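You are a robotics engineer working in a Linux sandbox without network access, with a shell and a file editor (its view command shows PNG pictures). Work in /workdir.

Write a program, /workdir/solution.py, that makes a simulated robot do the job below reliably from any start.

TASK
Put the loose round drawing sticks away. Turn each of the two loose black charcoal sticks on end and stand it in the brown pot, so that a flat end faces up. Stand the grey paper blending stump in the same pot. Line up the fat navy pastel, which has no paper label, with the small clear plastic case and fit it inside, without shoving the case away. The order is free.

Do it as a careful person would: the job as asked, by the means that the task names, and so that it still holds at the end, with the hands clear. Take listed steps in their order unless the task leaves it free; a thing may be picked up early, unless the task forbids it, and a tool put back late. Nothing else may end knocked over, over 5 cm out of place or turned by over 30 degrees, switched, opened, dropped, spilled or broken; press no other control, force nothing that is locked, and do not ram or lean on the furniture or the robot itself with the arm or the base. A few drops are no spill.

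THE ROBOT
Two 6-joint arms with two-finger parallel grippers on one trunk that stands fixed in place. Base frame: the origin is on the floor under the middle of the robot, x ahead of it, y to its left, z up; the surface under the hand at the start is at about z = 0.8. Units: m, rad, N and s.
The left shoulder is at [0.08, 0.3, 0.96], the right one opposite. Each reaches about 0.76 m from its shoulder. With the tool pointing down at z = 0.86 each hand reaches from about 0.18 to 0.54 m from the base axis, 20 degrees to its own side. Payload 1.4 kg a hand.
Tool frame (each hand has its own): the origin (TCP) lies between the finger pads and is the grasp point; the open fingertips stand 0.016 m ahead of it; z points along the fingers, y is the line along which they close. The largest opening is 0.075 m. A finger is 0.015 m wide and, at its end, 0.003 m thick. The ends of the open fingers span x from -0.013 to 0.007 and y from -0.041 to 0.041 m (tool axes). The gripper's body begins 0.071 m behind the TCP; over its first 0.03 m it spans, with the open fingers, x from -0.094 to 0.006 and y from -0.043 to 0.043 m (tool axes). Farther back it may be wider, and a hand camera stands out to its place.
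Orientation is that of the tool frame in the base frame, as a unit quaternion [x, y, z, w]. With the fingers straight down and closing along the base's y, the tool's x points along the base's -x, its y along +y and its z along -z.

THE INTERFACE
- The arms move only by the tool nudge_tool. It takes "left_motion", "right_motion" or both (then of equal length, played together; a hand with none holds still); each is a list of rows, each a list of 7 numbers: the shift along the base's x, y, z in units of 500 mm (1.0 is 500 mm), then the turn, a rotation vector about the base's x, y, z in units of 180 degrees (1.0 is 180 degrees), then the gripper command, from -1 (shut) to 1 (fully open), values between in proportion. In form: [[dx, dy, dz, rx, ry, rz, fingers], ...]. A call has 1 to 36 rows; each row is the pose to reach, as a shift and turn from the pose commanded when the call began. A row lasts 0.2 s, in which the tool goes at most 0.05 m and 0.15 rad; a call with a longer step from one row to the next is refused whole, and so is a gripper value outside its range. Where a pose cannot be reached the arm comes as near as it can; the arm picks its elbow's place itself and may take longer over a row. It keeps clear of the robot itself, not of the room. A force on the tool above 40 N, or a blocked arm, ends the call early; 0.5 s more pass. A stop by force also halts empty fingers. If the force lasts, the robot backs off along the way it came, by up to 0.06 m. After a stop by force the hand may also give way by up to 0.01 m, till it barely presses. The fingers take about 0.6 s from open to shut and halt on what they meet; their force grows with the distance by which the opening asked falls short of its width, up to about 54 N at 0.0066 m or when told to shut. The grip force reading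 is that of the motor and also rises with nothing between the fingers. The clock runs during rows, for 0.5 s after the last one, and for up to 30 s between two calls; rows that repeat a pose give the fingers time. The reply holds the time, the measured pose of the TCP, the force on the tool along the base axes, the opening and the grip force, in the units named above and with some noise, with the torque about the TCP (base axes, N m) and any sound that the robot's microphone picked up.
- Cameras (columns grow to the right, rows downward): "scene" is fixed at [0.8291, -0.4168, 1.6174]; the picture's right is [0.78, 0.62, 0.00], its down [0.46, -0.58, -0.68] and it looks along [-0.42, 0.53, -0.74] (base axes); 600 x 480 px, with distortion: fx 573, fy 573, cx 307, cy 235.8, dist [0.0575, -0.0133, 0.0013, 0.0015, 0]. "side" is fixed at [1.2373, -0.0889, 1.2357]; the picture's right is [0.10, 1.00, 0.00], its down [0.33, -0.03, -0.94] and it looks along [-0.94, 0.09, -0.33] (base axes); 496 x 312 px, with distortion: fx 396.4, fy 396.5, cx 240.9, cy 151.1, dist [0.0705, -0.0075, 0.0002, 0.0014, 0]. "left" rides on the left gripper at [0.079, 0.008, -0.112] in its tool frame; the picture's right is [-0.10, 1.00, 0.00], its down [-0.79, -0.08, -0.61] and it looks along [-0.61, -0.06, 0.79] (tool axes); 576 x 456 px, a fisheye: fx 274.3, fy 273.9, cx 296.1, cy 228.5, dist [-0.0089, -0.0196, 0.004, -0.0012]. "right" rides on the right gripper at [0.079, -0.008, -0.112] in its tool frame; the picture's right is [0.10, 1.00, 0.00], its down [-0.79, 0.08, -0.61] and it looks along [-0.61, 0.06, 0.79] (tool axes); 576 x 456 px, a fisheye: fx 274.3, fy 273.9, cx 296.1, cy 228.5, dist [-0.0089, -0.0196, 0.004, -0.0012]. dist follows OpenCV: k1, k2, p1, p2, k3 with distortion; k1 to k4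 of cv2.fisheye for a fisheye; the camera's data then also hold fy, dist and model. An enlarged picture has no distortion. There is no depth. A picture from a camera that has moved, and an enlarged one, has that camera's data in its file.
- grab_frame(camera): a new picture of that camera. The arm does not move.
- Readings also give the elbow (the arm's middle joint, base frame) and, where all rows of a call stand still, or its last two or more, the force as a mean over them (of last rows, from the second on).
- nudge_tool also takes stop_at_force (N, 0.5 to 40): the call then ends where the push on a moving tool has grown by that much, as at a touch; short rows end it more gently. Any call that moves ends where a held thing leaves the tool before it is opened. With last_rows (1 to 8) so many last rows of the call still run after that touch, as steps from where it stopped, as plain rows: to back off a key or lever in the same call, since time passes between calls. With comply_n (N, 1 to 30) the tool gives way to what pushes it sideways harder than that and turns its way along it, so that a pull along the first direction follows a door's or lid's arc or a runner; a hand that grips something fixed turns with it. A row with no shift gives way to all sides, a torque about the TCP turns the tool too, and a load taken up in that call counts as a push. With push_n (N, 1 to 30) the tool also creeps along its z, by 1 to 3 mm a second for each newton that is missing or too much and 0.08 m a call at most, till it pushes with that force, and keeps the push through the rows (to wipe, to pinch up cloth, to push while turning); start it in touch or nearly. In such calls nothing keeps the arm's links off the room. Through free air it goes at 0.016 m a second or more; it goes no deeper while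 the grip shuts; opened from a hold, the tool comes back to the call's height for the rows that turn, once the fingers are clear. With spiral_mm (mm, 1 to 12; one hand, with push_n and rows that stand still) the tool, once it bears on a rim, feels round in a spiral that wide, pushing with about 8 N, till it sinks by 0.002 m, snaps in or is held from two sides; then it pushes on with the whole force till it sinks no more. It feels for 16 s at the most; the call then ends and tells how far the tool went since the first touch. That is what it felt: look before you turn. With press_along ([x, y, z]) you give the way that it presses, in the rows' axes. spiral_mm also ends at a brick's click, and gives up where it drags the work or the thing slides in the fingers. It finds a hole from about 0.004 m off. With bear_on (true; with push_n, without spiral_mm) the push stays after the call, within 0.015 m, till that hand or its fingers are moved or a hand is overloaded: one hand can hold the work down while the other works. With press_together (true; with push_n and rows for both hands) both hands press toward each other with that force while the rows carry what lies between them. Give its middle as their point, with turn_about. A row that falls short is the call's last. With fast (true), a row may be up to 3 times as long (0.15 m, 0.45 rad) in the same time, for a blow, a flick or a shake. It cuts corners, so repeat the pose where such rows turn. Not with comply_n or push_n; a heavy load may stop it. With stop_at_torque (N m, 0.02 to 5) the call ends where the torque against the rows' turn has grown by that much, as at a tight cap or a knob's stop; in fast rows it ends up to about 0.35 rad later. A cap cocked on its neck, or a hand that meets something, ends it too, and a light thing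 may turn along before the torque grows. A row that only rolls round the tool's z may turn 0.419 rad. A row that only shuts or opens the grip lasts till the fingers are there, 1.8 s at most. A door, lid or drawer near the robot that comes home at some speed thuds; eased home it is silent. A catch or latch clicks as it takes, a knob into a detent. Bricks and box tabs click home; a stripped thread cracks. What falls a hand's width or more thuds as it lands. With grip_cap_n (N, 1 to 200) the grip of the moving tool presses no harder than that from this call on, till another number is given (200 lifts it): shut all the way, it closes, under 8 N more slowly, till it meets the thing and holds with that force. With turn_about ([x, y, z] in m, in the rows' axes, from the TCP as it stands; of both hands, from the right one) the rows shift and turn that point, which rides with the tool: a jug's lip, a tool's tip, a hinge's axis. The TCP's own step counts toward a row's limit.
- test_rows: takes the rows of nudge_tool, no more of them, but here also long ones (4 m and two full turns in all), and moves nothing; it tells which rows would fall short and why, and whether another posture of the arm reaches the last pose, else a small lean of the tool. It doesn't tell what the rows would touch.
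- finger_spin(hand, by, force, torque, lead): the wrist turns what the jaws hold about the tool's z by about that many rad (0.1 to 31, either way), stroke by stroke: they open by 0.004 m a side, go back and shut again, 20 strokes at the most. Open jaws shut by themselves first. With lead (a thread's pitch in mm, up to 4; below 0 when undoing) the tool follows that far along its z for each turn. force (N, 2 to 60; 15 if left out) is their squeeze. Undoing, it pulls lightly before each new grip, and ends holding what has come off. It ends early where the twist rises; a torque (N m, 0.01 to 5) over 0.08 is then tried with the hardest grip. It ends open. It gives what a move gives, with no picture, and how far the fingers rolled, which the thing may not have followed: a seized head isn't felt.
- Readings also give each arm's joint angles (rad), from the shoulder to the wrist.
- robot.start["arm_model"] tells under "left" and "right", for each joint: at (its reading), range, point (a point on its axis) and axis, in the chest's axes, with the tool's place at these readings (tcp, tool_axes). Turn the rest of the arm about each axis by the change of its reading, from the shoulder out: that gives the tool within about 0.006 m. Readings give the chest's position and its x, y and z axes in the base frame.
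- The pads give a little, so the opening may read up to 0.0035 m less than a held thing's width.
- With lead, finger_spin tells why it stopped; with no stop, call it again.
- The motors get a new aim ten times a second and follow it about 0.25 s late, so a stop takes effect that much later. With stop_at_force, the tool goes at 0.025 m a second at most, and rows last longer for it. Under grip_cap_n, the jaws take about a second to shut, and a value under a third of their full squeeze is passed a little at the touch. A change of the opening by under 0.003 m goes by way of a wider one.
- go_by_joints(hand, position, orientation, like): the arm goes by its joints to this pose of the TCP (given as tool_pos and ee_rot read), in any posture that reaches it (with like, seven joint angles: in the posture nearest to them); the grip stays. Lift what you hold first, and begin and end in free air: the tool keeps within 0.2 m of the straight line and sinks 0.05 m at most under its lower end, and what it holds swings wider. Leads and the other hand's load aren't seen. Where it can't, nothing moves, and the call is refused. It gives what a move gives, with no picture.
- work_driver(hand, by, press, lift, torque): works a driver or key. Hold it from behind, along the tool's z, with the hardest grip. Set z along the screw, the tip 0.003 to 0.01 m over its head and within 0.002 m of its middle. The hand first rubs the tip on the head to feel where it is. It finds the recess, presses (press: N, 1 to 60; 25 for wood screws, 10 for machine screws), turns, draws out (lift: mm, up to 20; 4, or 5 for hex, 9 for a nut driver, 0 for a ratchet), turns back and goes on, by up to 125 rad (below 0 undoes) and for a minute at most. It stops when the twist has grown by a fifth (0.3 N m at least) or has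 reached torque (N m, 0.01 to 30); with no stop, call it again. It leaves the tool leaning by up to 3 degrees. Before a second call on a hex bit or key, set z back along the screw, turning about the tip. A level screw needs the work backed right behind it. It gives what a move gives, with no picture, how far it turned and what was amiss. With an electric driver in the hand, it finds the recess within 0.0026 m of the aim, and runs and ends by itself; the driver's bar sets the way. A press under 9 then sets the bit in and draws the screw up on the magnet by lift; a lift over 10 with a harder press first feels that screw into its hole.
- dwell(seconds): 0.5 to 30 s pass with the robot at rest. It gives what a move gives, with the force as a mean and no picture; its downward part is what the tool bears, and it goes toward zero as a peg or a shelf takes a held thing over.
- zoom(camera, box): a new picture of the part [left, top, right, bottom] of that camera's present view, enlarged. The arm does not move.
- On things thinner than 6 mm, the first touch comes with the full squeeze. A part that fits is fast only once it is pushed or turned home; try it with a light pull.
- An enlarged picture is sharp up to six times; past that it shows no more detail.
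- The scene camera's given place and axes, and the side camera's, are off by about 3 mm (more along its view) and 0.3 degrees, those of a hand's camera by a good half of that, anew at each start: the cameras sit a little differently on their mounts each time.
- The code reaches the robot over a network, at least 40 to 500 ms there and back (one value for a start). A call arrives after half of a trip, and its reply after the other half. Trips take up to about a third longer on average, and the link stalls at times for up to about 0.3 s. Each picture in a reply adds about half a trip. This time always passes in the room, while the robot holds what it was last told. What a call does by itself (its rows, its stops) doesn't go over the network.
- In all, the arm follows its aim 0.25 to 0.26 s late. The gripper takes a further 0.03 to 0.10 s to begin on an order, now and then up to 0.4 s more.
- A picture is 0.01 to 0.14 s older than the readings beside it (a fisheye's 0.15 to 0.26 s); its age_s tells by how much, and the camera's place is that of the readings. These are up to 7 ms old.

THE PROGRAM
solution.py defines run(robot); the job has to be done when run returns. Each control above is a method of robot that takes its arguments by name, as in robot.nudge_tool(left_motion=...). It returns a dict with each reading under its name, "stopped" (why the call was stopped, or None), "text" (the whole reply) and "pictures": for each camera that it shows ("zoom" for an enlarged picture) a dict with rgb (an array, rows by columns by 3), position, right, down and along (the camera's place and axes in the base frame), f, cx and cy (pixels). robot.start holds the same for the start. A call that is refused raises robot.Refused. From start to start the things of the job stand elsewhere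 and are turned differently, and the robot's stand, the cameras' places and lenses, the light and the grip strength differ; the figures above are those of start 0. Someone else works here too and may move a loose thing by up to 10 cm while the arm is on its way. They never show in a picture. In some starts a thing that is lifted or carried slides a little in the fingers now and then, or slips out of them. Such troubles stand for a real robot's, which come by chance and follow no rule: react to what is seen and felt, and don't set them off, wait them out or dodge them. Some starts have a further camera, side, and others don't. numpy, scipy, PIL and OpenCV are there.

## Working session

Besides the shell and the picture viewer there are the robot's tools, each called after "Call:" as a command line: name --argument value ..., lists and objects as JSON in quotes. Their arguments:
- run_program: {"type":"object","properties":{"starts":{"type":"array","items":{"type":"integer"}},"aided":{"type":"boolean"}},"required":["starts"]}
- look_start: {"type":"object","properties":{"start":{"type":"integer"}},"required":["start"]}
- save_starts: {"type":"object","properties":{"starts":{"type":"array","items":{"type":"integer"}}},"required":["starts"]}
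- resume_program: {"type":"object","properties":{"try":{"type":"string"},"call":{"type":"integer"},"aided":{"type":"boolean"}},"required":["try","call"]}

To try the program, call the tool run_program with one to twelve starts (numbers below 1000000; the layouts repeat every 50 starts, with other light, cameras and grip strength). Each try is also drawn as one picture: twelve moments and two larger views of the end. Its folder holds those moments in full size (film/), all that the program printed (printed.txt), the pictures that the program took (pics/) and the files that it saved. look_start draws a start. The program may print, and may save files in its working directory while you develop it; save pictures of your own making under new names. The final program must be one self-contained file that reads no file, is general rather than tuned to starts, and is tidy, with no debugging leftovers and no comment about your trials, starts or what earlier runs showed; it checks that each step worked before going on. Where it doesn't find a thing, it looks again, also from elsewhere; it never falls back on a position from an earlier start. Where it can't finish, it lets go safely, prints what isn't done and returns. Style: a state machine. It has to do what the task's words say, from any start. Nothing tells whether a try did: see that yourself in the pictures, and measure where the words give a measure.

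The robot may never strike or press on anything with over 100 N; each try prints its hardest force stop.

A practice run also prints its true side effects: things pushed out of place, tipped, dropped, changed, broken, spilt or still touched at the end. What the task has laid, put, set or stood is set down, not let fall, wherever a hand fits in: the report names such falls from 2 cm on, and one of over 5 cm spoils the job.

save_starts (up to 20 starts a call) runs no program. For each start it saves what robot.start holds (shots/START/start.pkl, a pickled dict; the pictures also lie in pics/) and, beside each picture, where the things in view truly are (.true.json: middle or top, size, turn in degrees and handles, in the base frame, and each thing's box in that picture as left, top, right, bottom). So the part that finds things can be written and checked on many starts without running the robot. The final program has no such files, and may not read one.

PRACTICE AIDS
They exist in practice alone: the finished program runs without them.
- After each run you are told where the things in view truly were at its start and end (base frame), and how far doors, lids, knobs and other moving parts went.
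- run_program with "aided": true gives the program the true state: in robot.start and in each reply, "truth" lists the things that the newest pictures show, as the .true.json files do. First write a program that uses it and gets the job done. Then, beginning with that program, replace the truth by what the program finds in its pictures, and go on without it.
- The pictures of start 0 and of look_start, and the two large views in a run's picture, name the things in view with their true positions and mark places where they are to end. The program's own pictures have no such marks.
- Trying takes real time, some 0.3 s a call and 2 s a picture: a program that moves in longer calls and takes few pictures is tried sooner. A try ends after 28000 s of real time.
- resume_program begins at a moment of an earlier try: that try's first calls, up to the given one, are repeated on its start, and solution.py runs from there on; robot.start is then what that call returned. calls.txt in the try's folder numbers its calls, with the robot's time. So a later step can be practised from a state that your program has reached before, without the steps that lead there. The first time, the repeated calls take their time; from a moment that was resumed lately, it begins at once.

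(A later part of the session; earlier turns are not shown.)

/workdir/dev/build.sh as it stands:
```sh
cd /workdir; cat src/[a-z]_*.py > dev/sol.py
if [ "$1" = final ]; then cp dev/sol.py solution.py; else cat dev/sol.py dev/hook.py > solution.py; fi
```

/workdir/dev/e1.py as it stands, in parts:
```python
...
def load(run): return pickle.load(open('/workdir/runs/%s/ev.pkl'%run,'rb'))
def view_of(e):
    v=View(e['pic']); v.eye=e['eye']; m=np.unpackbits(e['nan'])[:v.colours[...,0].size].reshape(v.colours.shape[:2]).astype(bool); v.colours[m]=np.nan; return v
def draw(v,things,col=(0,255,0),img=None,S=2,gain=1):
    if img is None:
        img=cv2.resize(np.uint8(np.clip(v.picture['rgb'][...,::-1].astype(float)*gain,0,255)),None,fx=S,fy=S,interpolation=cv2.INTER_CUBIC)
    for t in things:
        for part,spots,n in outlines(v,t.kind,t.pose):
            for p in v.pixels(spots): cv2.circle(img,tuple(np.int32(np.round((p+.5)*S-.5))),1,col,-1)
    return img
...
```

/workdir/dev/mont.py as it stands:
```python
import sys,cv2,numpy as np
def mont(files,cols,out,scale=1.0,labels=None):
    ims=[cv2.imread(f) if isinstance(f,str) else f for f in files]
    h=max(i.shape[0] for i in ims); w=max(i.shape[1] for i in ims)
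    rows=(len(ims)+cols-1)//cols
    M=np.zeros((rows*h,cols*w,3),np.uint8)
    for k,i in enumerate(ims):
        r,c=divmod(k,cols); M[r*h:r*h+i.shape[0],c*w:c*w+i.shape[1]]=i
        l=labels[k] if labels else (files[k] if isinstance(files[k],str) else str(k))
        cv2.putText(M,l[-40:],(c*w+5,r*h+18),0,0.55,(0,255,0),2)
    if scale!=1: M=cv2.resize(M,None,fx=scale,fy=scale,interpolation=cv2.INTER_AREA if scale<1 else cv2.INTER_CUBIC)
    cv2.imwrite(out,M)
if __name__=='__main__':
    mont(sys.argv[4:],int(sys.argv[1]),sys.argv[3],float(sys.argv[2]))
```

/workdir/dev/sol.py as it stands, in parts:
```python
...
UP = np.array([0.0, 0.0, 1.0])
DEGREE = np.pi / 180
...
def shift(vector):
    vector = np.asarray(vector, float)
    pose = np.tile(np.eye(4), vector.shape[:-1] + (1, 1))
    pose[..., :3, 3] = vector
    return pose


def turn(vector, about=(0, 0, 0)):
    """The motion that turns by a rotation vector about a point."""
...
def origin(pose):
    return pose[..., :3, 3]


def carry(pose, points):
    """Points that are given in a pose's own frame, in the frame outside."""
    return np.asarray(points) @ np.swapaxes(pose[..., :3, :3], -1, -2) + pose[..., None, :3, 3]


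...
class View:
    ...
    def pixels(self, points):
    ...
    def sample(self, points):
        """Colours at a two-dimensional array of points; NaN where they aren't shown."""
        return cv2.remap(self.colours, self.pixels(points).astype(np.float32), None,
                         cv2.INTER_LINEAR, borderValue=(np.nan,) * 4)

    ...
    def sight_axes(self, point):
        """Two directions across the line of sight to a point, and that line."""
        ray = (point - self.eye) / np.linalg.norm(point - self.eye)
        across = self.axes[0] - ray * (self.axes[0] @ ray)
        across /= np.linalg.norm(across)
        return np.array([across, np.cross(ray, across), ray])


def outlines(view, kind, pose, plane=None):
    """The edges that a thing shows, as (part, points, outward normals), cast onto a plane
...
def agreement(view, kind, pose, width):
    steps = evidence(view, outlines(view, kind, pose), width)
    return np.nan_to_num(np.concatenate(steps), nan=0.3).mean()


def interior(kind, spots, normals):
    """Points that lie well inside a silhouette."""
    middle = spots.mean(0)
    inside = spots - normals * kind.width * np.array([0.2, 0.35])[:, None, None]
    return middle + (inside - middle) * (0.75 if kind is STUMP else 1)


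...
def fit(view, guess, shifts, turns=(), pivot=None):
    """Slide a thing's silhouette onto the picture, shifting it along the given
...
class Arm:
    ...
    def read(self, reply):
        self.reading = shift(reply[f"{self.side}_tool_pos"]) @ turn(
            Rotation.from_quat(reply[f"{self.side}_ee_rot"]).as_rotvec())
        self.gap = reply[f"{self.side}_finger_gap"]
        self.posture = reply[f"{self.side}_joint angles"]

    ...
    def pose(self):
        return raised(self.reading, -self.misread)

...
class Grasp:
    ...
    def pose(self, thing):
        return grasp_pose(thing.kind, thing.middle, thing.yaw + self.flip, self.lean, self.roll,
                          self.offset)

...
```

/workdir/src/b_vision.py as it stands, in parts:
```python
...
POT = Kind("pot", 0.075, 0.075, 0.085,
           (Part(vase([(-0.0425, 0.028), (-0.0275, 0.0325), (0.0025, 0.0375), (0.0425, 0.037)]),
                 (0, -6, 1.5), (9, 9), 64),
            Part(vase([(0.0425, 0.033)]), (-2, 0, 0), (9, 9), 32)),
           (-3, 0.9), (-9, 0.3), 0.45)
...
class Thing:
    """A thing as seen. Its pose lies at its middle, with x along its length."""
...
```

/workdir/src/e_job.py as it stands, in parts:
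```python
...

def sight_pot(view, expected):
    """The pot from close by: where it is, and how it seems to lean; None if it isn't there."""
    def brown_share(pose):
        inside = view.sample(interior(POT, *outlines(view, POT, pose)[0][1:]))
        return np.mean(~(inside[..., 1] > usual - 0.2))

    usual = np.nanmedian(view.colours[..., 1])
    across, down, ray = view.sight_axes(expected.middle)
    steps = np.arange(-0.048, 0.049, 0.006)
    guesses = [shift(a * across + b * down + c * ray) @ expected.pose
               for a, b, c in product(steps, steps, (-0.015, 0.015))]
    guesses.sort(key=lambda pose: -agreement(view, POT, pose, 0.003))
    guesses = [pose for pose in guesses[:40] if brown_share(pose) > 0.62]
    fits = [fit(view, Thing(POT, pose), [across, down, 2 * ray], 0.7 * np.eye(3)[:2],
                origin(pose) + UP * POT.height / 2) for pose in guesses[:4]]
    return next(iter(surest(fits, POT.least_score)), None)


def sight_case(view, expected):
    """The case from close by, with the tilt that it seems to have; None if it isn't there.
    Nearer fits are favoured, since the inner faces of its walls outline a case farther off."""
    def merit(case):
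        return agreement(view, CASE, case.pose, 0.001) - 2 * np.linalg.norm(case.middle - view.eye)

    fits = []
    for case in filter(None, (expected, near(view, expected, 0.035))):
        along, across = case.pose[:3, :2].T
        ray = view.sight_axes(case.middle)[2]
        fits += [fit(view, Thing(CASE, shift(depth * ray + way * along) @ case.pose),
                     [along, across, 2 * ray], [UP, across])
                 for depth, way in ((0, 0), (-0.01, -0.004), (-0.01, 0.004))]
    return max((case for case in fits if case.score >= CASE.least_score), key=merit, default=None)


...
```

```bash
cd /workdir/runs; grep "held\|pot #\|lower\|plan\|spot po" 032_start218/log.txt | cut -c1-170 | head -24; cd ../dev; python3 e1.py 032_start218 $(grep "pot #" ../runs/032_start218/log.txt | sed 's/ *pot #\([0-9]*\).*/\1/' | tr '\n' ' ')
```

```text
  spot po po 654,32,842 y0 s0.85
  plan ch 518,146,805 y85 s0.91 left b22 r0 cost 0.0 
  held #20 41.3,0.0,29.9 -> 44.0,-1.5,30.8 b23->23 s0.79  true-in-tool 42,-3,32 wt0  T[ch 518,146,845 y86 t71 f838]
  held #23 44.0,-1.5,30.8 -> 44.2,-1.2,30.9 b23->23 s0.52  true-in-tool 55,9,38 wt73  T[ch 527,32,957 y-1 t76 f896]
  pot #23 po 655,25,864 y0 s0.73 d 1,-7,21 tilt [-2.4  0.5]  T[po 652,37,842 y-104 t0]
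  lower #33 left -0.1  T[ch 665,42,866 y47 t82 f804] T[po 652,37,842 y-104 t0]
  spot po po 653,32,842 y0 s0.82
  plan ch 359,214,805 y112 s0.90 left b22 r0 cost 0.0 
  held #53 39.9,0.0,30.0 -> 39.5,-1.0,28.6 b24->23 s0.78  true-in-tool 45,0,34 wt1  T[ch 358,217,853 y-67 t68 f845]
  held #56 39.5,-1.0,28.6 -> 39.8,-1.3,28.9 b23->23 s0.76  true-in-tool 54,3,37 wt74  T[ch 576,144,960 y135 t79 f899]
  pot #56 po 658,29,858 y0 s0.63 d 5,-3,16 tilt [-2.4  0. ]  T[po 652,37,842 y-104 t0]
  lower #67 left 4.8  T[ch 659,22,866 y79 t83 f804] T[po 652,37,842 y-104 t0]
  spot po po 653,32,842 y0 s0.83
  plan bl 367,59,807 y6 s0.93 left b14 r9 cost 1.6 
  held #85 42.2,0.0,22.9 -> 42.2,-1.1,22.9 b14->14 s0.60  true-in-tool 40,5,23 wt1  T[bl 365,61,853 y6 t1 f844]
  held #88 42.2,-1.1,22.9 -> 42.3,-0.1,23.3 b14->14 s0.69  true-in-tool 55,2,29 wt65  T[bl 585,136,960 y-20 t64 f892]
  pot #88 po 673,18,840 y0 s0.55 d 20,-14,-3 tilt [ 1.3 -4.8]  T[po 652,37,842 y-104 t0]
  lower #100 left 6.9  T[bl 686,19,876 y-23 t78 f804] T[po 659,34,846 y-107 t8]
  spot po po 656,32,842 y0 s0.78
  plan na 389,-68,812 y40 s0.96 left b-10 r0 cost 3.7 
  held #123 -3.2,0.0,13.6 -> -3.3,-1.5,15.8 b0->0 s0.89  true-in-tool 8,-1,20 wt5  T[na 533,21,843 y-173 t15]
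  held #127 -3.3,-1.5,15.8 -> -3.1,-1.5,15.4 b0->0 s0.89  true-in-tool 10,-0,19 wt6  T[na 539,16,839 y-173 t17]
  held #132 -3.1,-1.5,15.4 -> -3.1,-1.5,15.4 b0->0 s0.92  true-in-tool 10,0,19 wt6  T[na 537,15,832 y-174 t17]
  held #137 -3.1,-1.5,15.4 -> -2.7,-1.5,18.6 b0->0 s0.90  true-in-tool 10,0,21 wt6  T[na 538,13,835 y-173 t16]
```

View /tmp/e.png

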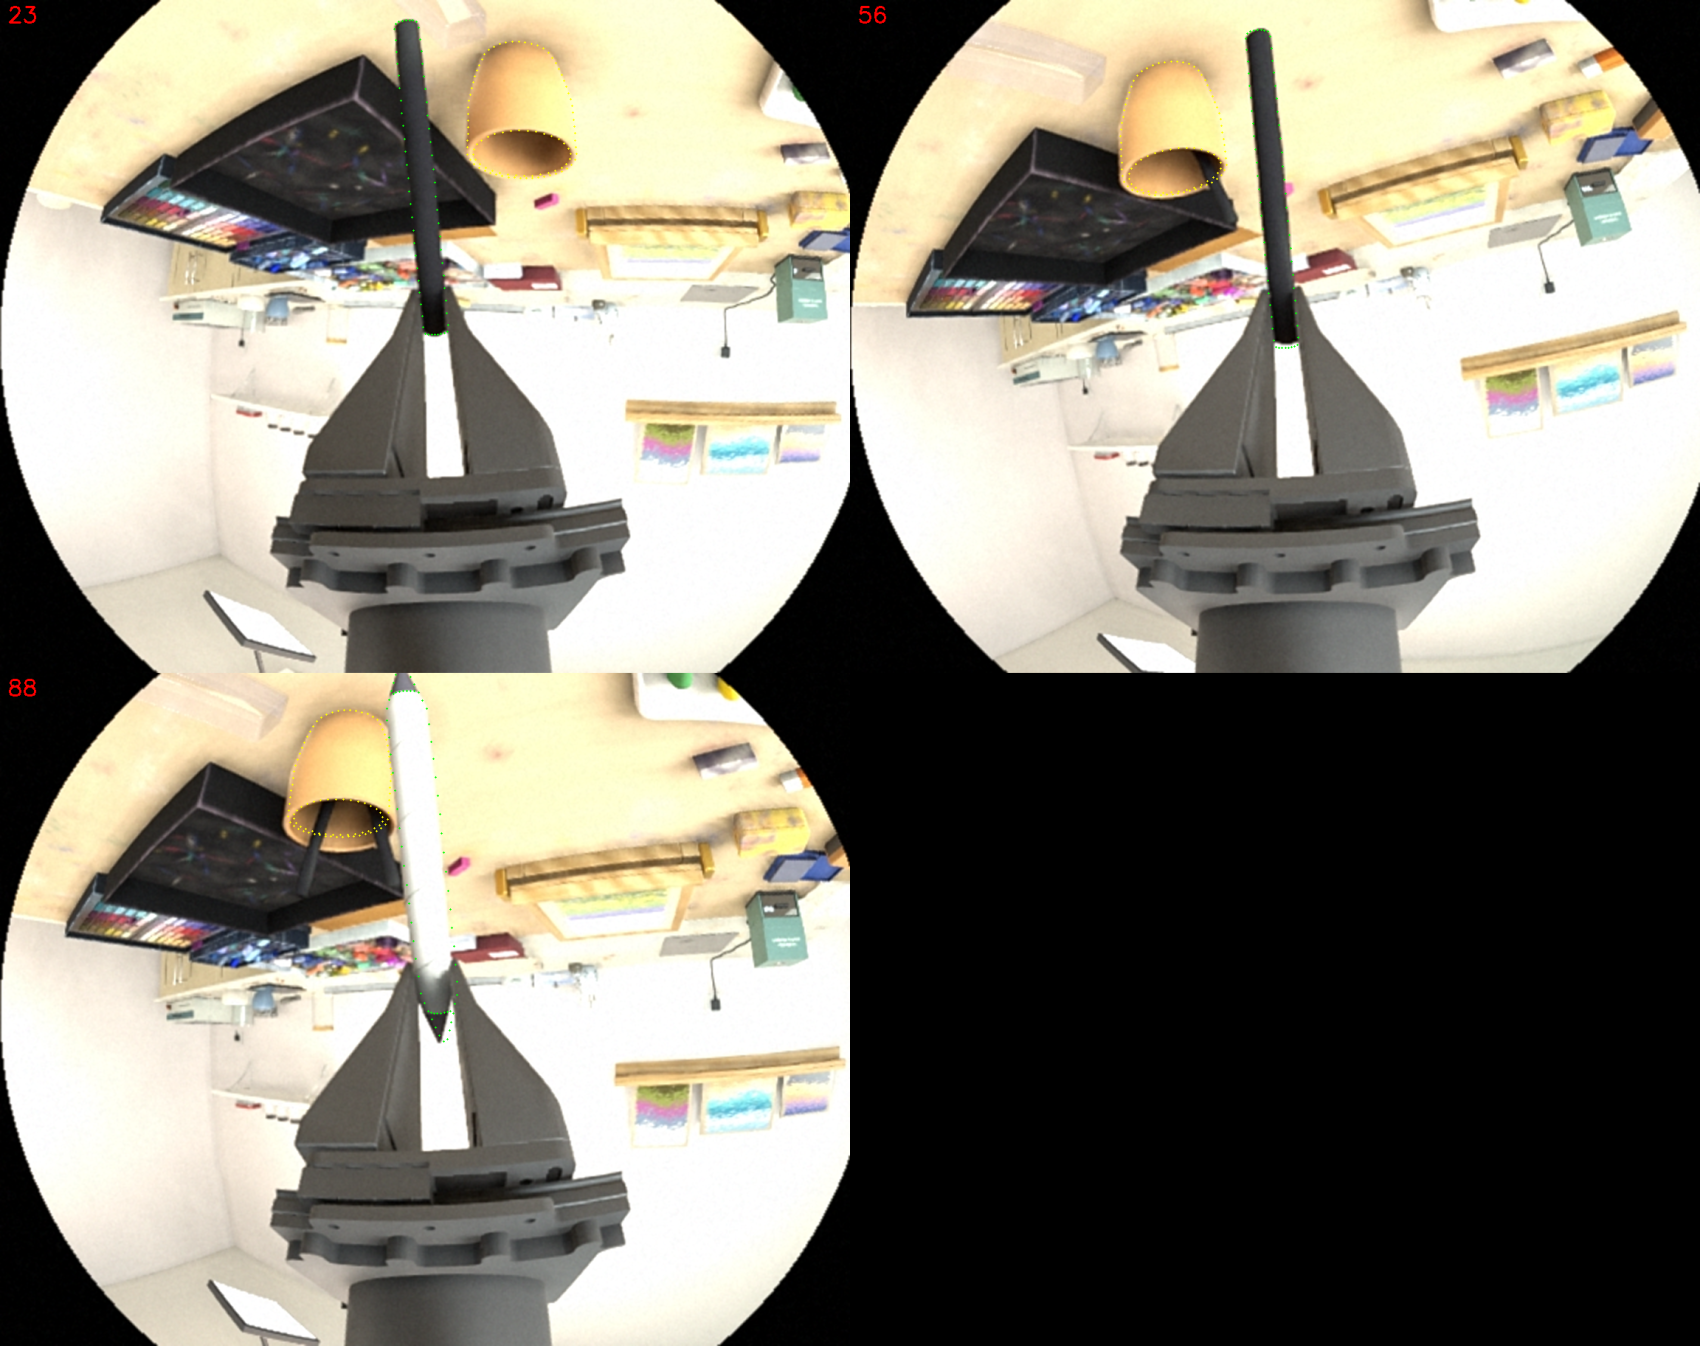

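```bash
cd /workdir && sed -n 120,300p src/b_vision.py; cat > dev/q1.py <<'E'
from e1 import *
import glob,os
out=[]
for run in sorted(glob.glob('/workdir/runs/01[5-9]*')+glob.glob('/workdir/runs/0[2-9]*')):
    if not os.path.exists(run+'/ev.pkl'): continue
    for e in load(os.path.basename(run)):
        if e['tag']=='pot': e['run']=os.path.basename(run); out.append(e)
pickle.dump(out,open('/tmp/pots.pkl','wb')); print(len(out))
E
cd dev && python3 q1.py; nproc
```

```text
# ---------------------------------------------------------------------- seeing

class View:
    """One picture, with its camera's geometry and its colours as lightness and blueness."""

    def __init__(self, picture, eye=None):
        self.picture = picture
        self.eye = np.asarray(picture["position"] if eye is None else eye, float)
        self.axes = np.array([picture["right"], picture["down"], picture["along"]], float)
        logs = np.log(cv2.GaussianBlur(picture["rgb"].astype(np.float32), (0, 0), 0.7) + 8)
        self.colours = np.dstack([logs.mean(2), logs[..., 2] - logs[..., :2].mean(2)])
        self.dim = np.percentile(self.colours[..., 0], 90) - 1.3
        self.rides = picture.get("model") == "fisheye"  # only the hands carry fisheyes
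        if self.rides:
            rows, columns = np.indices(logs.shape[:2])
            radius = np.hypot(columns - picture["cx"], rows - picture["cy"])
            self.colours[radius > 1.02 * picture["f"]] = np.nan

    def pixels(self, points):
        picture = self.picture
        x, y, z = np.moveaxis((np.asarray(points) - self.eye) @ self.axes.T, -1, 0)
        k = picture.get("dist")
        if self.rides:
            r = np.maximum(np.hypot(x, y), 1e-9)
            t = np.minimum(np.arctan2(r, z), 1.6)
            gain = t * (1 + k[0] * t**2 + k[1] * t**4 + k[2] * t**6 + k[3] * t**8) / r
            x, y = x * gain, y * gain
        else:
            z = np.maximum(z, 1e-3)
            x, y = np.clip(x / z, -1.5, 1.5), np.clip(y / z, -1.5, 1.5)
            if k is not None:
                r2 = x * x + y * y
                gain = 1 + k[0] * r2 + k[1] * r2**2 + k[4] * r2**3
                x, y = (x * gain + 2 * k[2] * x * y + k[3] * (r2 + 2 * x * x),
                        y * gain + k[2] * (r2 + 2 * y * y) + 2 * k[3] * x * y)
        return np.stack([picture["cx"] + picture["f"] * x,
                         picture["cy"] + picture.get("fy", picture["f"]) * y], -1)

    def sample(self, points):
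        """Colours at a two-dimensional array of points; NaN where they aren't shown."""
        return cv2.remap(self.colours, self.pixels(points).astype(np.float32), None,
                         cv2.INTER_LINEAR, borderValue=(np.nan,) * 4)

    def hide(self, points, margin=5):
        """Blank out the convex body with these corner points."""
        hull = cv2.convexHull(np.int32(np.round(self.pixels(points))))
        mask = cv2.fillConvexPoly(np.zeros(self.colours.shape[:2], np.uint8), hull, 1)
        self.colours[cv2.dilate(mask, np.ones((2 * margin + 1,) * 2, np.uint8)) > 0] = np.nan

    def grain(self, point):
        """The size of a pixel at that point."""
        return np.linalg.norm(point - self.eye) / self.picture["f"]

    def sight_axes(self, point):
        """Two directions across the line of sight to a point, and that line."""
        ray = (point - self.eye) / np.linalg.norm(point - self.eye)
        across = self.axes[0] - ray * (self.axes[0] @ ray)
        across /= np.linalg.norm(across)
        return np.array([across, np.cross(ray, across), ray])


def outlines(view, kind, pose, plane=None):
    """The edges that a thing shows, as (part, points, outward normals), cast onto a plane
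    through its middle. Corners get more than their share of points, so that ends count."""
    plane = view.sight_axes(origin(pose)) if plane is None else plane
    depth = (origin(pose) - view.eye) @ plane[2]

    def cast(points):
        rays = (carry(pose, points) - view.eye) @ plane.T
        return rays[:, :2] * depth / rays[:, 2:]

    found = []
    for part in kind.parts:
        flat = cast(part.points)
        hull = flat[cv2.convexHull(np.float32(flat * 1000), returnPoints=False)[:, 0]]
        edges = np.roll(hull, -1, 0) - hull
        lengths = np.linalg.norm(edges, axis=1) + 1e-9
        normals = np.column_stack([edges[:, 1], -edges[:, 0]]) / lengths[:, None]
        shares = lengths * np.abs((hull - hull.mean(0)) @ normals.T).max(0)**0.55 + 1e-12
        ends = np.cumsum(shares)
        marks = (np.arange(part.probes) + 0.5) / part.probes * ends[-1]
        edge = np.searchsorted(ends, marks)
        spots = hull[edge] + edges[edge] * (1 - (ends[edge] - marks) / shares[edge])[:, None]
        found.append((part, spots, normals[edge]))
    for part in STUMP_TIPS if kind is STUMP else ():
        facing = part.points[:, 1:] @ ((view.eye - origin(pose)) @ pose[:3, 1:3])
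        seam = part.points[np.argsort(-facing)[:part.probes]]
        inward = cast(0.98 * seam) - cast(seam)
        found.append((part, cast(seam), inward / np.linalg.norm(inward, axis=1, keepdims=True)))
    return [(part, view.eye + depth * plane[2] + spots @ plane[:2], normals @ plane[:2])
            for part, spots, normals in found]


def evidence(view, silhouettes, width):
    """For each part and each point of its silhouette, how clearly the colour steps there."""
    offsets = width * np.array([-1, -2, 1, 2])[:, None, None]
    steps = []
    for part, spots, normals in silhouettes:
        colours = view.sample(spots + offsets * normals)
        steps.append(part.step(colours[:2], colours[2:], view.dim).mean(0))
    return steps


def agreement(view, kind, pose, width):
    steps = evidence(view, outlines(view, kind, pose), width)
    return np.nan_to_num(np.concatenate(steps), nan=0.3).mean()


def interior(kind, spots, normals):
    """Points that lie well inside a silhouette."""
    middle = spots.mean(0)
    inside = spots - normals * kind.width * np.array([0.2, 0.35])[:, None, None]
    return middle + (inside - middle) * (0.75 if kind is STUMP else 1)


def sureness(view, kind, pose):
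    """How well the picture bears a thing out: by its edge all round, and by its colour."""
    silhouettes = outlines(view, kind, pose)
    _, spots, normals = silhouettes[0]
    inside = view.sample(interior(kind, spots, normals))
    around = view.sample(spots + normals * np.array([0.004, 0.008])[:, None, None])
    inside, around = inside[np.isfinite(inside[..., 0])], around[around[..., 0] > view.dim]
    if min(len(inside), len(around)) < 0.5 * len(spots):
        return 0.0
    width = max(0.001, kind.width / 30, 0.7 * view.grain(origin(pose)))
    steps = [np.nan_to_num(step, nan=0.3) for step in evidence(view, silhouettes, width)]
    facing = normals @ np.cross(pose[:3, 0], view.sight_axes(origin(pose))[2])
    stretches = [steps[0][facing >= 0], steps[0][facing < 0], *steps[1:]]
    if kind is STUMP and view.rides:  # from a hand, one tip is often in the shade or cut off
        stretches[2:] = [np.concatenate(steps[1:])]
    edge = min(np.concatenate(steps).mean(), min(s.mean() for s in stretches) + 0.2)
    return float(edge * kind.suits(inside - np.median(around, 0)).mean())


def lies_free(view, thing):
    """Is there the same ground on all sides of a stick, unlike at the edge of a tray?"""
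    if thing.kind not in STICKS:
        return True
    _, spots, normals = outlines(view, thing.kind, thing.pose)[0]
    ring = view.sample(spots + normals * np.array([0.008, 0.014])[:, None, None])
    ring = ring[np.isfinite(ring[..., 0])]
    if len(ring) < len(spots) / 2:
        return False
    ground = np.median(ring[ring[:, 0] >= np.median(ring[:, 0])], 0)
    return (np.abs(ring - ground) < (0.8, 0.2)).all(-1).mean() > 0.62


def climb(score, start, stride):
    """Pattern search for the highest score, with strides that halve twice."""
    best, top = start, score(start)
    for size in (stride, stride / 2, stride / 4):
        for _ in range(12):
            before = top
            for step in np.concatenate([np.eye(len(start)), -np.eye(len(start))]) * size:
                value = score(best + step)
                if value > top:
                    best, top = best + step, value
            if top == before:
                break
    return best


def fit(view, guess, shifts, turns=(), pivot=None):
    """Slide a thing's silhouette onto the picture, shifting it along the given
    directions and turning it about the given axes."""
    kind = guess.kind
    pivot = guess.middle if pivot is None else pivot
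    shifts = np.reshape(shifts, (-1, 3))
    turns = np.reshape(turns, (-1, 3)) * 2 / kind.length

    def posed(amounts):
        return (shift(amounts[:len(shifts)] @ shifts)
                @ turn(amounts[len(shifts):] @ turns, pivot) @ guess.pose)

    fine = max(0.0007, kind.width / 60, 0.8 * view.grain(guess.middle))
    amounts = np.zeros(len(shifts) + len(turns))
    for width, stride in ((max(fine, 0.0015), 0.003), (fine, 0.001)):
        amounts = climb(lambda a: agreement(view, kind, posed(a), width) - 20 * a @ a,
                        amounts, stride)
    return Thing(kind, posed(amounts), sureness(view, kind, posed(amounts)))
171
2
```

```bash
cd /workdir/dev && sed -n '300,400p' ../src/b_vision.py | grep -n "def surest" -A12; cat > q2.py <<'E'
from e1 import *
import time
ev=pickle.load(open('/tmp/pots.pkl','rb'))
rows=[]
for e in ev:
    v=view_of(e); ex=Thing(POT,e['exp'][1]); T=[q for q in e['truth'] if q['name']=='brush water pot']
    if not e['things'] or not T: print(e['run'],e['pic']['n'],'none'); continue
    p=Thing(POT,*e['things'][0][1:]); t=np.array(T[0]['centre'])
    rng=lambda m:np.linalg.norm(m-v.eye)
    rows.append((1000*(rng(p.middle)-rng(t)),1000*(rng(ex.middle)-rng(t)),p.score,e['run'],e['pic']['n'],np.round(p.pose[:2,2]/DEGREE,1)))
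a=np.array([r[:3] for r in rows]); print(np.percentile(a,[0,2,10,25,50,75,90,98,100],axis=0).round(2))
for r in sorted(rows,key=lambda r:-abs(r[0]))[:14]: print(np.round(r[:3],2),r[3:])
E
python3 q2.py
```

```text
70:def surest(things, least_score):
71-    """The things that score high enough, the surest first and each only once."""
72-    kept = []
73-    for thing in sorted(things, key=lambda t: -t.score):
74-        if thing.score >= least_score and not any(t.coincides(thing) for t in kept):
75-            kept.append(thing)
76-    return kept
77-
78-
79-def find(view, kind, centre, reach, count=8, leniency=0.0):
80-    """Things of one kind whose middles lie within reach of centre, the surest first."""
81-    fits = [fit_lying(view, guess) for guess in rough_places(view, kind, centre[:2], reach, count)]
82-    return surest(fits, kind.least_score - leniency)
[[-12.92 -10.76   0.51]
 [ -8.53  -7.18   0.54]
 [ -5.    -4.6    0.61]
 [ -3.08  -1.36   0.67]
 [  0.2    0.24   0.73]
 [  2.87   1.77   0.8 ]
 [  9.14   3.18   0.85]
 [ 13.97   4.44   0.88]
 [ 24.25   6.95   0.91]]
[24.25  3.06  0.55] ('032_start218', 88, array([ 1.3, -4.8]))
[20.86 -2.79  0.69] ('018_start39', 135, array([1.9, 0.5]))
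[15.06  2.82  0.54] ('022_start125', 176, array([ 3.2, -3.2]))
[14.05 -0.83  0.56] ('018_start9', 157, array([ 5.3, -1.9]))
[13.86  2.27  0.75] ('020_start40', 23, array([ 5.3, -0.5]))
[13.36  0.05  0.7 ] ('020_start40', 57, array([ 5.1, -1.3]))
[13.19  2.25  0.74] ('032_start40', 23, array([ 4.8, -0.3]))
[-12.92  -6.26   0.81] ('022_start108', 148, array([-3.2, -2.1]))
[12.8   3.34  0.55] ('032_start125', 168, array([ 3.2, -4. ]))
[12.09 -0.2   0.69] ('032_start40', 58, array([ 5.1, -1.1]))
[11.68  0.68  0.69] ('019_start29', 24, array([ 1.6, -1.3]))
[11.36 -0.16  0.69] ('020_start40', 137, array([ 5.1, -1.9]))
[11.28 -0.    0.7 ] ('020_start40', 105, array([ 4.8, -1.6]))
[10.92  1.06  0.68] ('032_start40', 110, array([ 4.5, -0.3]))
```

```bash
cd /workdir/dev && cat > q3.py <<'E'
from e1 import *
import time
ev=pickle.load(open('/tmp/pots.pkl','rb'))
want=[('032_start218',88),('018_start39',135),('022_start125',176),('018_start9',157),('032_start125',168),('020_start40',23)]
ims=[]
for w in want:
    e=[e for e in ev if (e['run'],e['pic']['n'])==w][0]
    v=view_of(e); ex=Thing(POT,e['exp'][1]); p=Thing(POT,*e['things'][0][1:])
    across,down,ray=v.sight_axes(p.middle); rng=lambda m:np.linalg.norm(m-v.eye)
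    o=[]; fits=[]
    for d in (-0.03,-0.02,-0.01,0,0.01):
        f=fit(v,Thing(POT,shift(p.middle+ray*d+UP*0.0)),[across,down,2*ray],0.7*np.eye(3)[:2],p.middle+UP*POT.height/2); fits.append(f)
        o.append('%.0f s%.2f a%.2f'%(1000*(rng(f.middle)-rng(ex.middle)),f.score,agreement(v,POT,f.pose,0.0012)))
    print(w,'was %.0f s%.2f a%.2f'%(1000*(rng(p.middle)-rng(ex.middle)),p.score,agreement(v,POT,p.pose,0.0012)),o)
    b=max(fits,key=lambda f:f.score)
    img=draw(v,[p],(0,0,255),S=4); draw(v,[b],(0,255,0),img,4); c=np.int32(v.pixels(p.middle)*4); img=cv2.copyMakeBorder(img,300,300,300,300,0); ims.append(img[c[1]+50:c[1]+550,c[0]+50:c[0]+550])
cv2.imwrite('/tmp/e.png',np.vstack([np.hstack(ims[:3]),np.hstack(ims[3:])]))
E
python3 q3.py
```

```text
('032_start218', 88) was 21 s0.55 a0.46 ['-4 s0.51 a0.57', '-4 s0.51 a0.57', '-4 s0.50 a0.57', '31 s0.56 a0.45', '30 s0.55 a0.45']
('018_start39', 135) was 24 s0.69 a0.60 ['22 s0.68 a0.61', '22 s0.70 a0.60', '22 s0.69 a0.61', '20 s0.68 a0.60', '24 s0.68 a0.60']
('022_start125', 176) was 12 s0.54 a0.47 ['-7 s0.47 a0.41', '-18 s0.46 a0.43', '7 s0.51 a0.47', '13 s0.54 a0.47', '12 s0.54 a0.47']
('018_start9', 157) was 15 s0.56 a0.61 ['17 s0.55 a0.60', '11 s0.57 a0.60', '9 s0.53 a0.60', '14 s0.56 a0.61', '12 s0.57 a0.60']
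('032_start125', 168) was 9 s0.55 a0.48 ['-11 s0.48 a0.41', '-12 s0.48 a0.41', '10 s0.55 a0.48', '6 s0.54 a0.48', '10 s0.56 a0.48']
('020_start40', 23) was 12 s0.75 a0.64 ['-10 s0.50 a0.48', '-10 s0.50 a0.48', '11 s0.75 a0.64', '11 s0.75 a0.64', '12 s0.75 a0.64']
```

View /tmp/e.png

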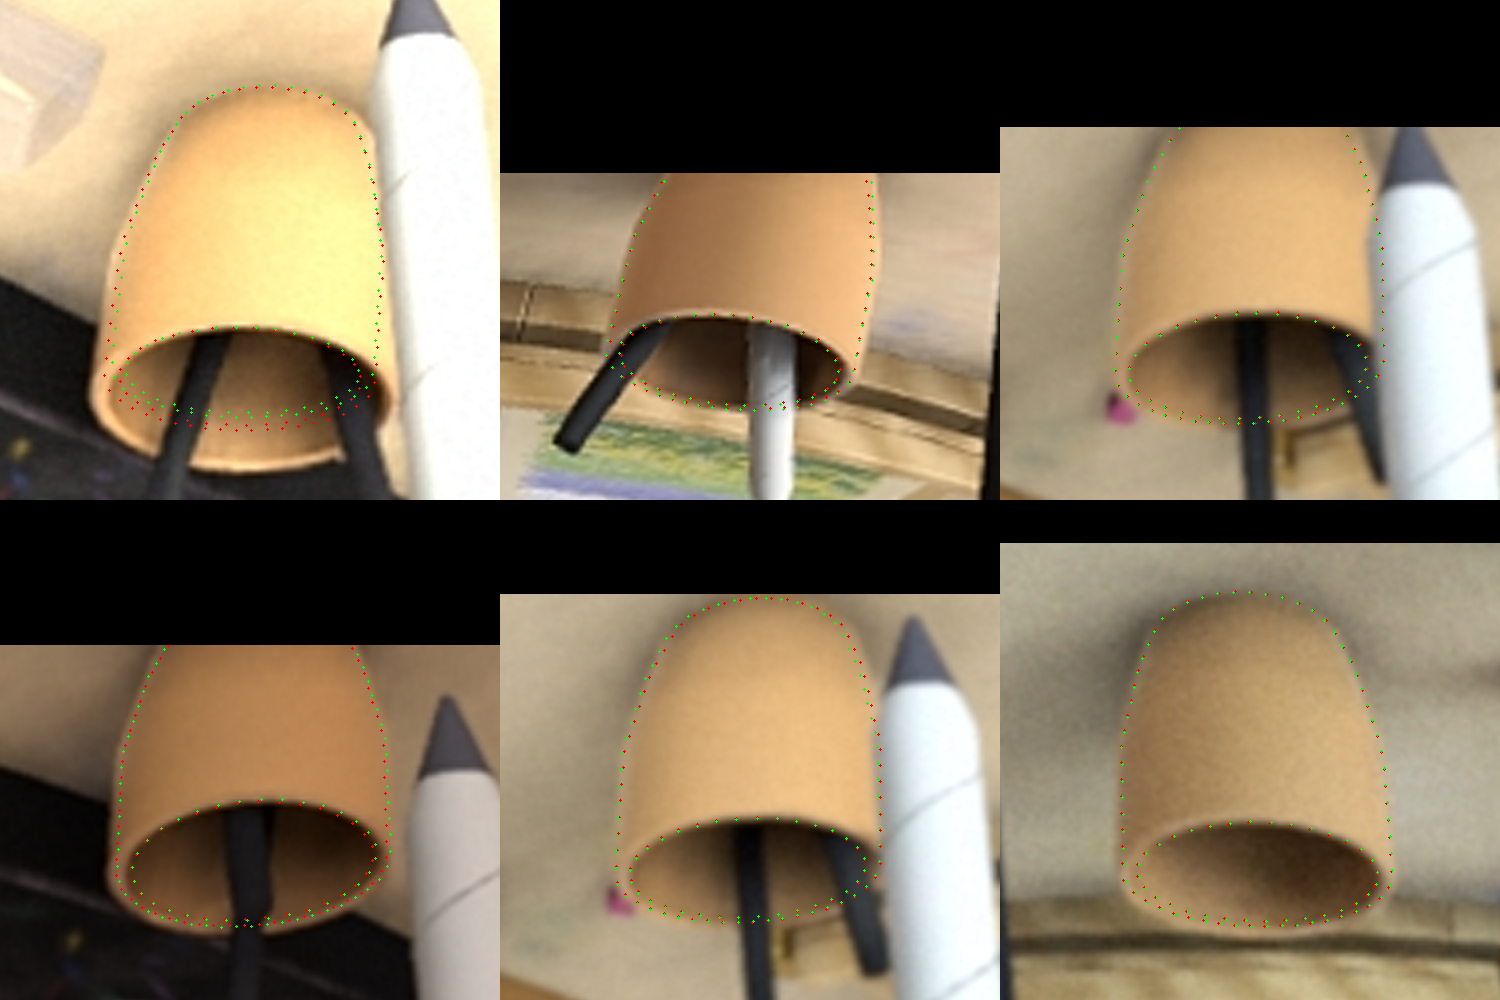

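```bash
cd /workdir && python3 - <<'E'
p='src/e_job.py'; s=open(p).read()
old=s[s.index("def sight_pot"):s.index("def sight_case")]
new='''def sight_pot(view, expected):
    """The pot from close by: where it is, and how it seems to lean; None if it isn't there.
    The camera may point amiss, but its distance from the pot is known well."""
    def brown_share(pose):
        inside = view.sample(interior(POT, *outlines(view, POT, pose)[0][1:]))
        return np.mean(~(inside[..., 1] > usual - 0.2))

    def merit(pot):
        farther = np.linalg.norm(pot.middle - view.eye) - np.linalg.norm(expected.middle - view.eye)
        return agreement(view, POT, pot.pose, 0.0012) - 2 * abs(farther)

    usual = np.nanmedian(view.colours[..., 1])
    across, down, ray = view.sight_axes(expected.middle)
    steps, fits = np.arange(-0.048, 0.049, 0.006), []
    for depth in (-0.015, 0.01):
        guesses = sorted((shift(a * across + b * down + depth * ray) @ expected.pose
                          for a, b in product(steps, steps)),
                         key=lambda pose: -agreement(view, POT, pose, 0.003))
        fits += [fit(view, Thing(POT, pose), [across, down, 2 * ray], 0.7 * np.eye(3)[:2],
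                     origin(pose) + UP * POT.height / 2)
                 for pose in [pose for pose in guesses[:20] if brown_share(pose) > 0.62][:3]]
    return max((pot for pot in fits if pot.score >= POT.least_score), key=merit, default=None)


'''
open(p,'w').write(s.replace(old,new))
E
sh dev/build.sh; cd dev; cat > q4.py <<'E'
from e1 import *
import time
from multiprocessing import Pool
ev=pickle.load(open('/tmp/pots.pkl','rb'))
def f(i):
    e=ev[i]; v=view_of(e); ex=Thing(POT,e['exp'][1]); t=np.array([q for q in e['truth'] if q['name']=='brush water pot'][0]['centre'])
    p=Thing(POT,*e['things'][0][1:]); t0=time.time(); n=sight_pot(v,ex); dt=time.time()-t0
    if n is None: return (e['run'],e['pic']['n'],None)
    rng=lambda m:1000*np.linalg.norm(m-v.eye)
    def lev(p):
        return carry(turn(np.cross(p.pose[:3,2],UP),v.eye),[p.middle])[0]
    return (e['run'],e['pic']['n'],rng(p.middle)-rng(t),rng(n.middle)-rng(t),p.score,n.score,1000*np.linalg.norm(n.middle-p.middle),dt)
with Pool(2) as P: R=P.map(f,range(len(ev)))
print([r for r in R if r[2] is None]); R=[r for r in R if r[2] is not None]
print(np.percentile([r[2:] for r in R],[0,2,10,50,90,98,100],axis=0).round(2))
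for r in sorted(R,key=lambda r:-r[6])[:8]: print(r[:2],np.round(r[2:],2))
E
OMP_NUM_THREADS=1 python3 q4.py
```

```text
[]
[[-12.92 -11.39   0.51   0.5    0.     0.62]
 [ -8.53  -8.6    0.54   0.54   0.     0.65]
 [ -5.    -5.05   0.61   0.6    0.     0.69]
 [  0.2   -0.19   0.73   0.73   0.38   0.82]
 [  9.14   7.78   0.85   0.85   2.06   1.2 ]
 [ 13.97  13.3    0.88   0.88   4.87   1.41]
 [ 24.25  20.86   0.91   0.91  24.77   1.47]]
('032_start218', 88) [24.25 -0.2   0.55  0.5  24.77  0.8 ]
('019_start29', 24) [11.68 -3.7   0.69  0.69 15.7   0.72]
('022_start108', 82) [-2.8   3.37  0.6   0.56  6.26  0.77]
('019_start16', 145) [6.89 1.77 0.68 0.68 5.14 0.66]
('032_start129', 103) [7.58 3.14 0.67 0.65 4.47 0.93]
('020_start41', 88) [ 3.49 -0.57  0.61  0.58  4.07  0.72]
('022_start141', 96) [ 1.84 -1.81  0.59  0.59  3.74  1.18]
('032_start218', 56) [-1.25  2.07  0.63  0.62  3.36  0.79]
```

```bash
cd /workdir && grep "set_fingers<_set<grip" runs/032_start233/moves.txt | cut -c1-60; cat > solution.py <<'E'
def run(robot):
    def go(gap,cap,n=1): return robot.nudge_tool(left_motion=[[0,0,0,0,0,0,2*gap/0.075-1]]*n,grip_cap_n=cap)
    for gap,cap in ((0.006,20),(0.0055,20),(0,7),(0,12),(0,16),(0.004,16)):
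        o=[]
        for i in range(6):
            go(0.034-0.0013*i,cap); r=go(gap,cap); o.append('%.1f/%.0f'%(1000*r['left_finger_gap'],r['left_grasp_force']))
        print(gap,cap,*o,'t%.0f'%r['time'])
E
```

```text
#19 t34.9 set_fingers<_set<grip l rows1 cmd 0,0,0 got -2,-0,
#55 t101.0 set_fingers<_set<grip l rows1 cmd 0,0,0 got -4,-1
#95 t175.6 set_fingers<_set<grip r rows1 cmd 0,0,0 got -1,-0
#141 t256.9 set_fingers<_set<grip l rows1 cmd 0,0,0 got 1,4,
#142 t258.2 set_fingers<_set<grip l rows1 cmd 0,0,0 got -0,0
#167 t303.0 set_fingers<_set<grip l rows1 cmd 0,-0,0 got -4,
#168 t304.4 set_fingers<_set<grip l rows1 cmd 0,0,0 got 0,0,
```

Call:
resume_program --try "032_start233" --call 54

```text
start 233: the program ran to its end; ended at 228 s after 72 calls; force stops 0; side effects: charcoal broken; bit~0/0 is still touched; picture: runs/033_start233/film.png
truly, at the start (base frame, m): charcoal stick middle [0.513, 0.079, 0.805], turned 86.0 degrees; brush water pot middle [0.744, 0.101, 0.842], turned 21.0 degrees; charcoal stick middle [0.365, 0.088, 0.805], turned -87.0 degrees; paper blending stump middle [0.419, 0.297, 0.807], turned 174.0 degrees; fat pastel middle [0.386, -0.157, 0.811], turned 23.0 degrees; clear case top [0.426, 0.014, 0.804], turned 89.0 degrees; green working pastel middle [0.644, 0.277, 0.812], turned -7.0 degrees; blue working pastel middle [0.644, 0.349, 0.812], turned -7.0 degrees; pastel dish middle [0.65, 0.33, 0.807], turned -94.0 degrees; yellow working pastel middle [0.656, 0.313, 0.812], turned -1.0 degrees; square pastel middle [0.61, -0.451, 0.815], turned -90.0 degrees; red working pastel middle [0.656, 0.385, 0.812], turned -1.0 degrees; square pastel middle [0.63, -0.45, 0.815], turned -90.0 degrees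; clear pastel case middle [0.426, 0.014, 0.813], turned 89.0 degrees; square pastel middle [0.61, -0.498, 0.815], turned -89.0 degrees; square pastel middle [0.65, -0.45, 0.815], turned -90.0 degrees
truly, at the end (base frame, m): charcoal stick middle [0.758, 0.12, 0.866], turned 56.0 degrees; brush water pot middle [0.744, 0.101, 0.842], turned 20.0 degrees; charcoal stick middle [7.845, -188.5, -60.0], turned -88.0 degrees; paper blending stump middle [0.419, 0.297, 0.807], turned 174.0 degrees; fat pastel middle [0.386, -0.157, 0.811], turned 23.0 degrees; clear case top [0.426, 0.014, 0.804], turned 89.0 degrees; clear pastel case middle [0.426, 0.014, 0.813], turned 89.0 degrees; green working pastel middle [0.644, 0.277, 0.812], turned -7.0 degrees; yellow working pastel middle [0.656, 0.313, 0.812], turned -1.0 degrees; pastel dish middle [0.65, 0.33, 0.807], turned -94.0 degrees; blue working pastel middle [0.644, 0.349, 0.812], turned -7.0 degrees; red working pastel middle [0.656, 0.385, 0.812], turned -1.0 degrees; square pastel middle [0.61, -0.451, 0.815], turned -90.0 degrees; square pastel middle [0.61, -0.498, 0.815], turned -89.0 degrees; square pastel middle [0.61, -0.404, 0.815], turned -90.0 degrees; square pastel middle [0.61, -0.544, 0.815], turned -90.0 degrees
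0.006 20 9.2/18 8.8/36 9.2/19 8.8/38 8.8/20 8.8/36 t119
0.0055 20 8.8/31 8.8/36 8.8/20 8.8/35 8.8/20 8.8/35 t139
0 7 8.8/31 9.2/20 8.8/29 9.2/19 4.4/25 4.8/9 t160
0 12 4.4/13 4.4/14 4.4/14 4.1/60 4.4/14 4.4/15 t184
0 16 4.4/20 4.4/19 4.4/19 4.4/21 4.4/20 4.4/18 t206
0.004 16 7.1/0 4.1/60 6.5/0 4.4/14 4.1/52 4.1/59 t228
```

```bash
cd /workdir && cat > solution.py <<'E'
def run(robot):
    def go(gaps,cap,side='left'): return robot.nudge_tool(**{side+'_motion':[[0,0,0,0,0,0,2*g/0.075-1] for g in gaps]},grip_cap_n=cap)
    for side in ('left','right'):
      for gaps,cap in (([0.0075],200),([0.016,0.0115,0.0075,0.0075],200),([0.0075],20),([0.007],200),([0.007],30)):
        o=[]
        for i in range(6 if side=='left' else 3):
            go([0.034-0.0013*i],cap,side); r=go(gaps,cap,side); o.append('%.1f/%.0f'%(1000*r[side+'_finger_gap'],r[side+'_grasp_force']))
        print(side,gaps,cap,*o,'t%.0f'%r['time'])
E
```

```text
(no output)
```

Call:
resume_program --try "032_start233" --call 54

```text
start 233: the program ran to its end; ended at 219 s after 90 calls; force stops 0; side effects: charcoal is still touched; picture: runs/034_start233/film.png
truly, at the start (base frame, m): charcoal stick middle [0.513, 0.079, 0.805], turned 86.0 degrees; brush water pot middle [0.744, 0.101, 0.842], turned 21.0 degrees; charcoal stick middle [0.365, 0.088, 0.805], turned -87.0 degrees; paper blending stump middle [0.419, 0.297, 0.807], turned 174.0 degrees; fat pastel middle [0.386, -0.157, 0.811], turned 23.0 degrees; clear case top [0.426, 0.014, 0.804], turned 89.0 degrees; green working pastel middle [0.644, 0.277, 0.812], turned -7.0 degrees; blue working pastel middle [0.644, 0.349, 0.812], turned -7.0 degrees; pastel dish middle [0.65, 0.33, 0.807], turned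 -94.0 degrees; yellow working pastel middle [0.656, 0.313, 0.812], turned -1.0 degrees; square pastel middle [0.61, -0.451, 0.815], turned -90.0 degrees; red working pastel middle [0.656, 0.385, 0.812], turned -1.0 degrees; square pastel middle [0.63, -0.45, 0.815], turned -90.0 degrees; clear pastel case middle [0.426, 0.014, 0.813], turned 89.0 degrees; square pastel middle [0.61, -0.498, 0.815], turned -89.0 degrees; square pastel middle [0.65, -0.45, 0.815], turned -90.0 degrees
truly, at the end (base frame, m): charcoal stick middle [0.758, 0.12, 0.866], turned 56.0 degrees; brush water pot middle [0.744, 0.101, 0.842], turned 20.0 degrees; charcoal stick middle [0.357, 0.086, 0.805], turned -88.0 degrees; paper blending stump middle [0.419, 0.297, 0.807], turned 174.0 degrees; fat pastel middle [0.386, -0.157, 0.811], turned 23.0 degrees; clear case top [0.426, 0.014, 0.804], turned 89.0 degrees; clear pastel case middle [0.426, 0.014, 0.813], turned 89.0 degrees; green working pastel middle [0.644, 0.277, 0.812], turned -7.0 degrees; yellow working pastel middle [0.656, 0.313, 0.812], turned -1.0 degrees; pastel dish middle [0.65, 0.33, 0.807], turned -94.0 degrees; blue working pastel middle [0.644, 0.349, 0.812], turned -7.0 degrees; red working pastel middle [0.656, 0.385, 0.812], turned -1.0 degrees; square pastel middle [0.61, -0.451, 0.815], turned -90.0 degrees; square pastel middle [0.61, -0.498, 0.815], turned -89.0 degrees; square pastel middle [0.61, -0.404, 0.815], turned -90.0 degrees; square pastel middle [0.61, -0.544, 0.815], turned -90.0 degrees
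left [0.0075] 200 9.5/10 9.2/14 8.8/36 9.5/10 9.2/14 8.8/34 t111
left [0.016, 0.0115, 0.0075, 0.0075] 200 9.5/9 9.2/15 9.5/9 9.2/14 9.5/9 9.2/14 t129
left [0.0075] 20 9.2/14 8.8/34 10.9/0 9.5/10 13.3/0 8.8/36 t149
left [0.007] 200 8.8/36 8.8/36 8.8/36 8.8/37 8.8/36 8.8/36 t162
left [0.007] 30 8.8/32 9.2/11 9.2/15 8.8/35 8.8/32 8.8/39 t179
right [0.0075] 200 6.5/0 7.1/0 8.2/0 t186
right [0.016, 0.0115, 0.0075, 0.0075] 200 8.2/0 8.5/0 6.8/0 t195
right [0.0075] 20 9.5/0 7.1/0 10.2/0 t205
right [0.007] 200 6.1/0 6.5/0 6.8/0 t211
right [0.007] 30 9.2/0 6.5/0 6.8/0 t219
```

```bash
cd /workdir && cat > solution.py <<'E'
def run(robot):
    def go(gaps,cap,side='left'): return robot.nudge_tool(**{side+'_motion':[[0,0,0,0,0,0,2*g/75-1] for g in gaps]},grip_cap_n=cap)
    for side in ('left',):
      for gaps,cap in (([16,11.5,6.5,6.5],200),([18,14,10,6.5,6.5],200),([17,13,9.5,6,6],200),([22,18,14,10.5,7,7],200),([16.5,13,9.5,6,6],30),([15,12,9,6,6],200)):
        o=[]
        for i in range(8):
            go([34-1.3*i],cap,side); r=go(gaps,cap,side); o.append('%.1f/%.0f'%(1000*r[side+'_finger_gap'],r[side+'_grasp_force']))
        print(side,gaps,cap,*o,'t%.0f'%r['time'])
E
```

```text
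(no output)
```

Call:
resume_program --try "032_start233" --call 54

```text
start 233: the program ran to its end; ended at 265 s after 96 calls; force stops 0; side effects: charcoal is still touched; picture: runs/035_start233/film.png
truly, at the start (base frame, m): charcoal stick middle [0.513, 0.079, 0.805], turned 86.0 degrees; brush water pot middle [0.744, 0.101, 0.842], turned 21.0 degrees; charcoal stick middle [0.365, 0.088, 0.805], turned -87.0 degrees; paper blending stump middle [0.419, 0.297, 0.807], turned 174.0 degrees; fat pastel middle [0.386, -0.157, 0.811], turned 23.0 degrees; clear case top [0.426, 0.014, 0.804], turned 89.0 degrees; green working pastel middle [0.644, 0.277, 0.812], turned -7.0 degrees; blue working pastel middle [0.644, 0.349, 0.812], turned -7.0 degrees; pastel dish middle [0.65, 0.33, 0.807], turned -94.0 degrees; yellow working pastel middle [0.656, 0.313, 0.812], turned -1.0 degrees; square pastel middle [0.61, -0.451, 0.815], turned -90.0 degrees; red working pastel middle [0.656, 0.385, 0.812], turned -1.0 degrees; square pastel middle [0.63, -0.45, 0.815], turned -90.0 degrees; clear pastel case middle [0.426, 0.014, 0.813], turned 89.0 degrees; square pastel middle [0.61, -0.498, 0.815], turned -89.0 degrees; square pastel middle [0.65, -0.45, 0.815], turned -90.0 degrees
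truly, at the end (base frame, m): charcoal stick middle [0.758, 0.12, 0.866], turned 56.0 degrees; brush water pot middle [0.744, 0.101, 0.842], turned 20.0 degrees; charcoal stick middle [0.358, 0.085, 0.805], turned -87.0 degrees; paper blending stump middle [0.419, 0.297, 0.807], turned 174.0 degrees; fat pastel middle [0.386, -0.157, 0.811], turned 23.0 degrees; clear case top [0.426, 0.014, 0.804], turned 89.0 degrees; clear pastel case middle [0.426, 0.014, 0.813], turned 89.0 degrees; green working pastel middle [0.644, 0.277, 0.812], turned -7.0 degrees; yellow working pastel middle [0.656, 0.313, 0.812], turned -1.0 degrees; pastel dish middle [0.65, 0.33, 0.807], turned -94.0 degrees; blue working pastel middle [0.644, 0.349, 0.812], turned -7.0 degrees; red working pastel middle [0.656, 0.385, 0.812], turned -1.0 degrees; square pastel middle [0.61, -0.451, 0.815], turned -90.0 degrees; square pastel middle [0.61, -0.498, 0.815], turned -89.0 degrees; square pastel middle [0.61, -0.404, 0.815], turned -90.0 degrees; square pastel middle [0.61, -0.544, 0.815], turned -90.0 degrees
left [16, 11.5, 6.5, 6.5] 200 9.2/20 9.2/18 9.2/18 9.2/17 9.2/17 9.2/18 9.2/17 9.2/17 t120
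left [18, 14, 10, 6.5, 6.5] 200 9.2/18 8.8/29 8.8/30 8.8/30 8.8/31 8.8/30 9.2/17 9.2/16 t145
left [17, 13, 9.5, 6, 6] 200 8.8/39 8.8/25 8.8/30 8.8/30 8.8/31 8.8/31 8.8/31 8.8/30 t184
left [22, 18, 14, 10.5, 7, 7] 200 8.8/36 8.8/36 8.8/36 9.2/12 9.2/18 9.2/13 9.2/16 9.2/18 t212
left [16.5, 13, 9.5, 6, 6] 30 8.8/28 8.8/30 8.8/31 8.8/33 8.8/30 8.8/32 8.8/32 8.8/32 t242
left [15, 12, 9, 6, 6] 200 8.8/19 8.8/40 8.8/21 8.8/40 9.2/19 8.8/34 9.2/20 8.8/39 t265
```

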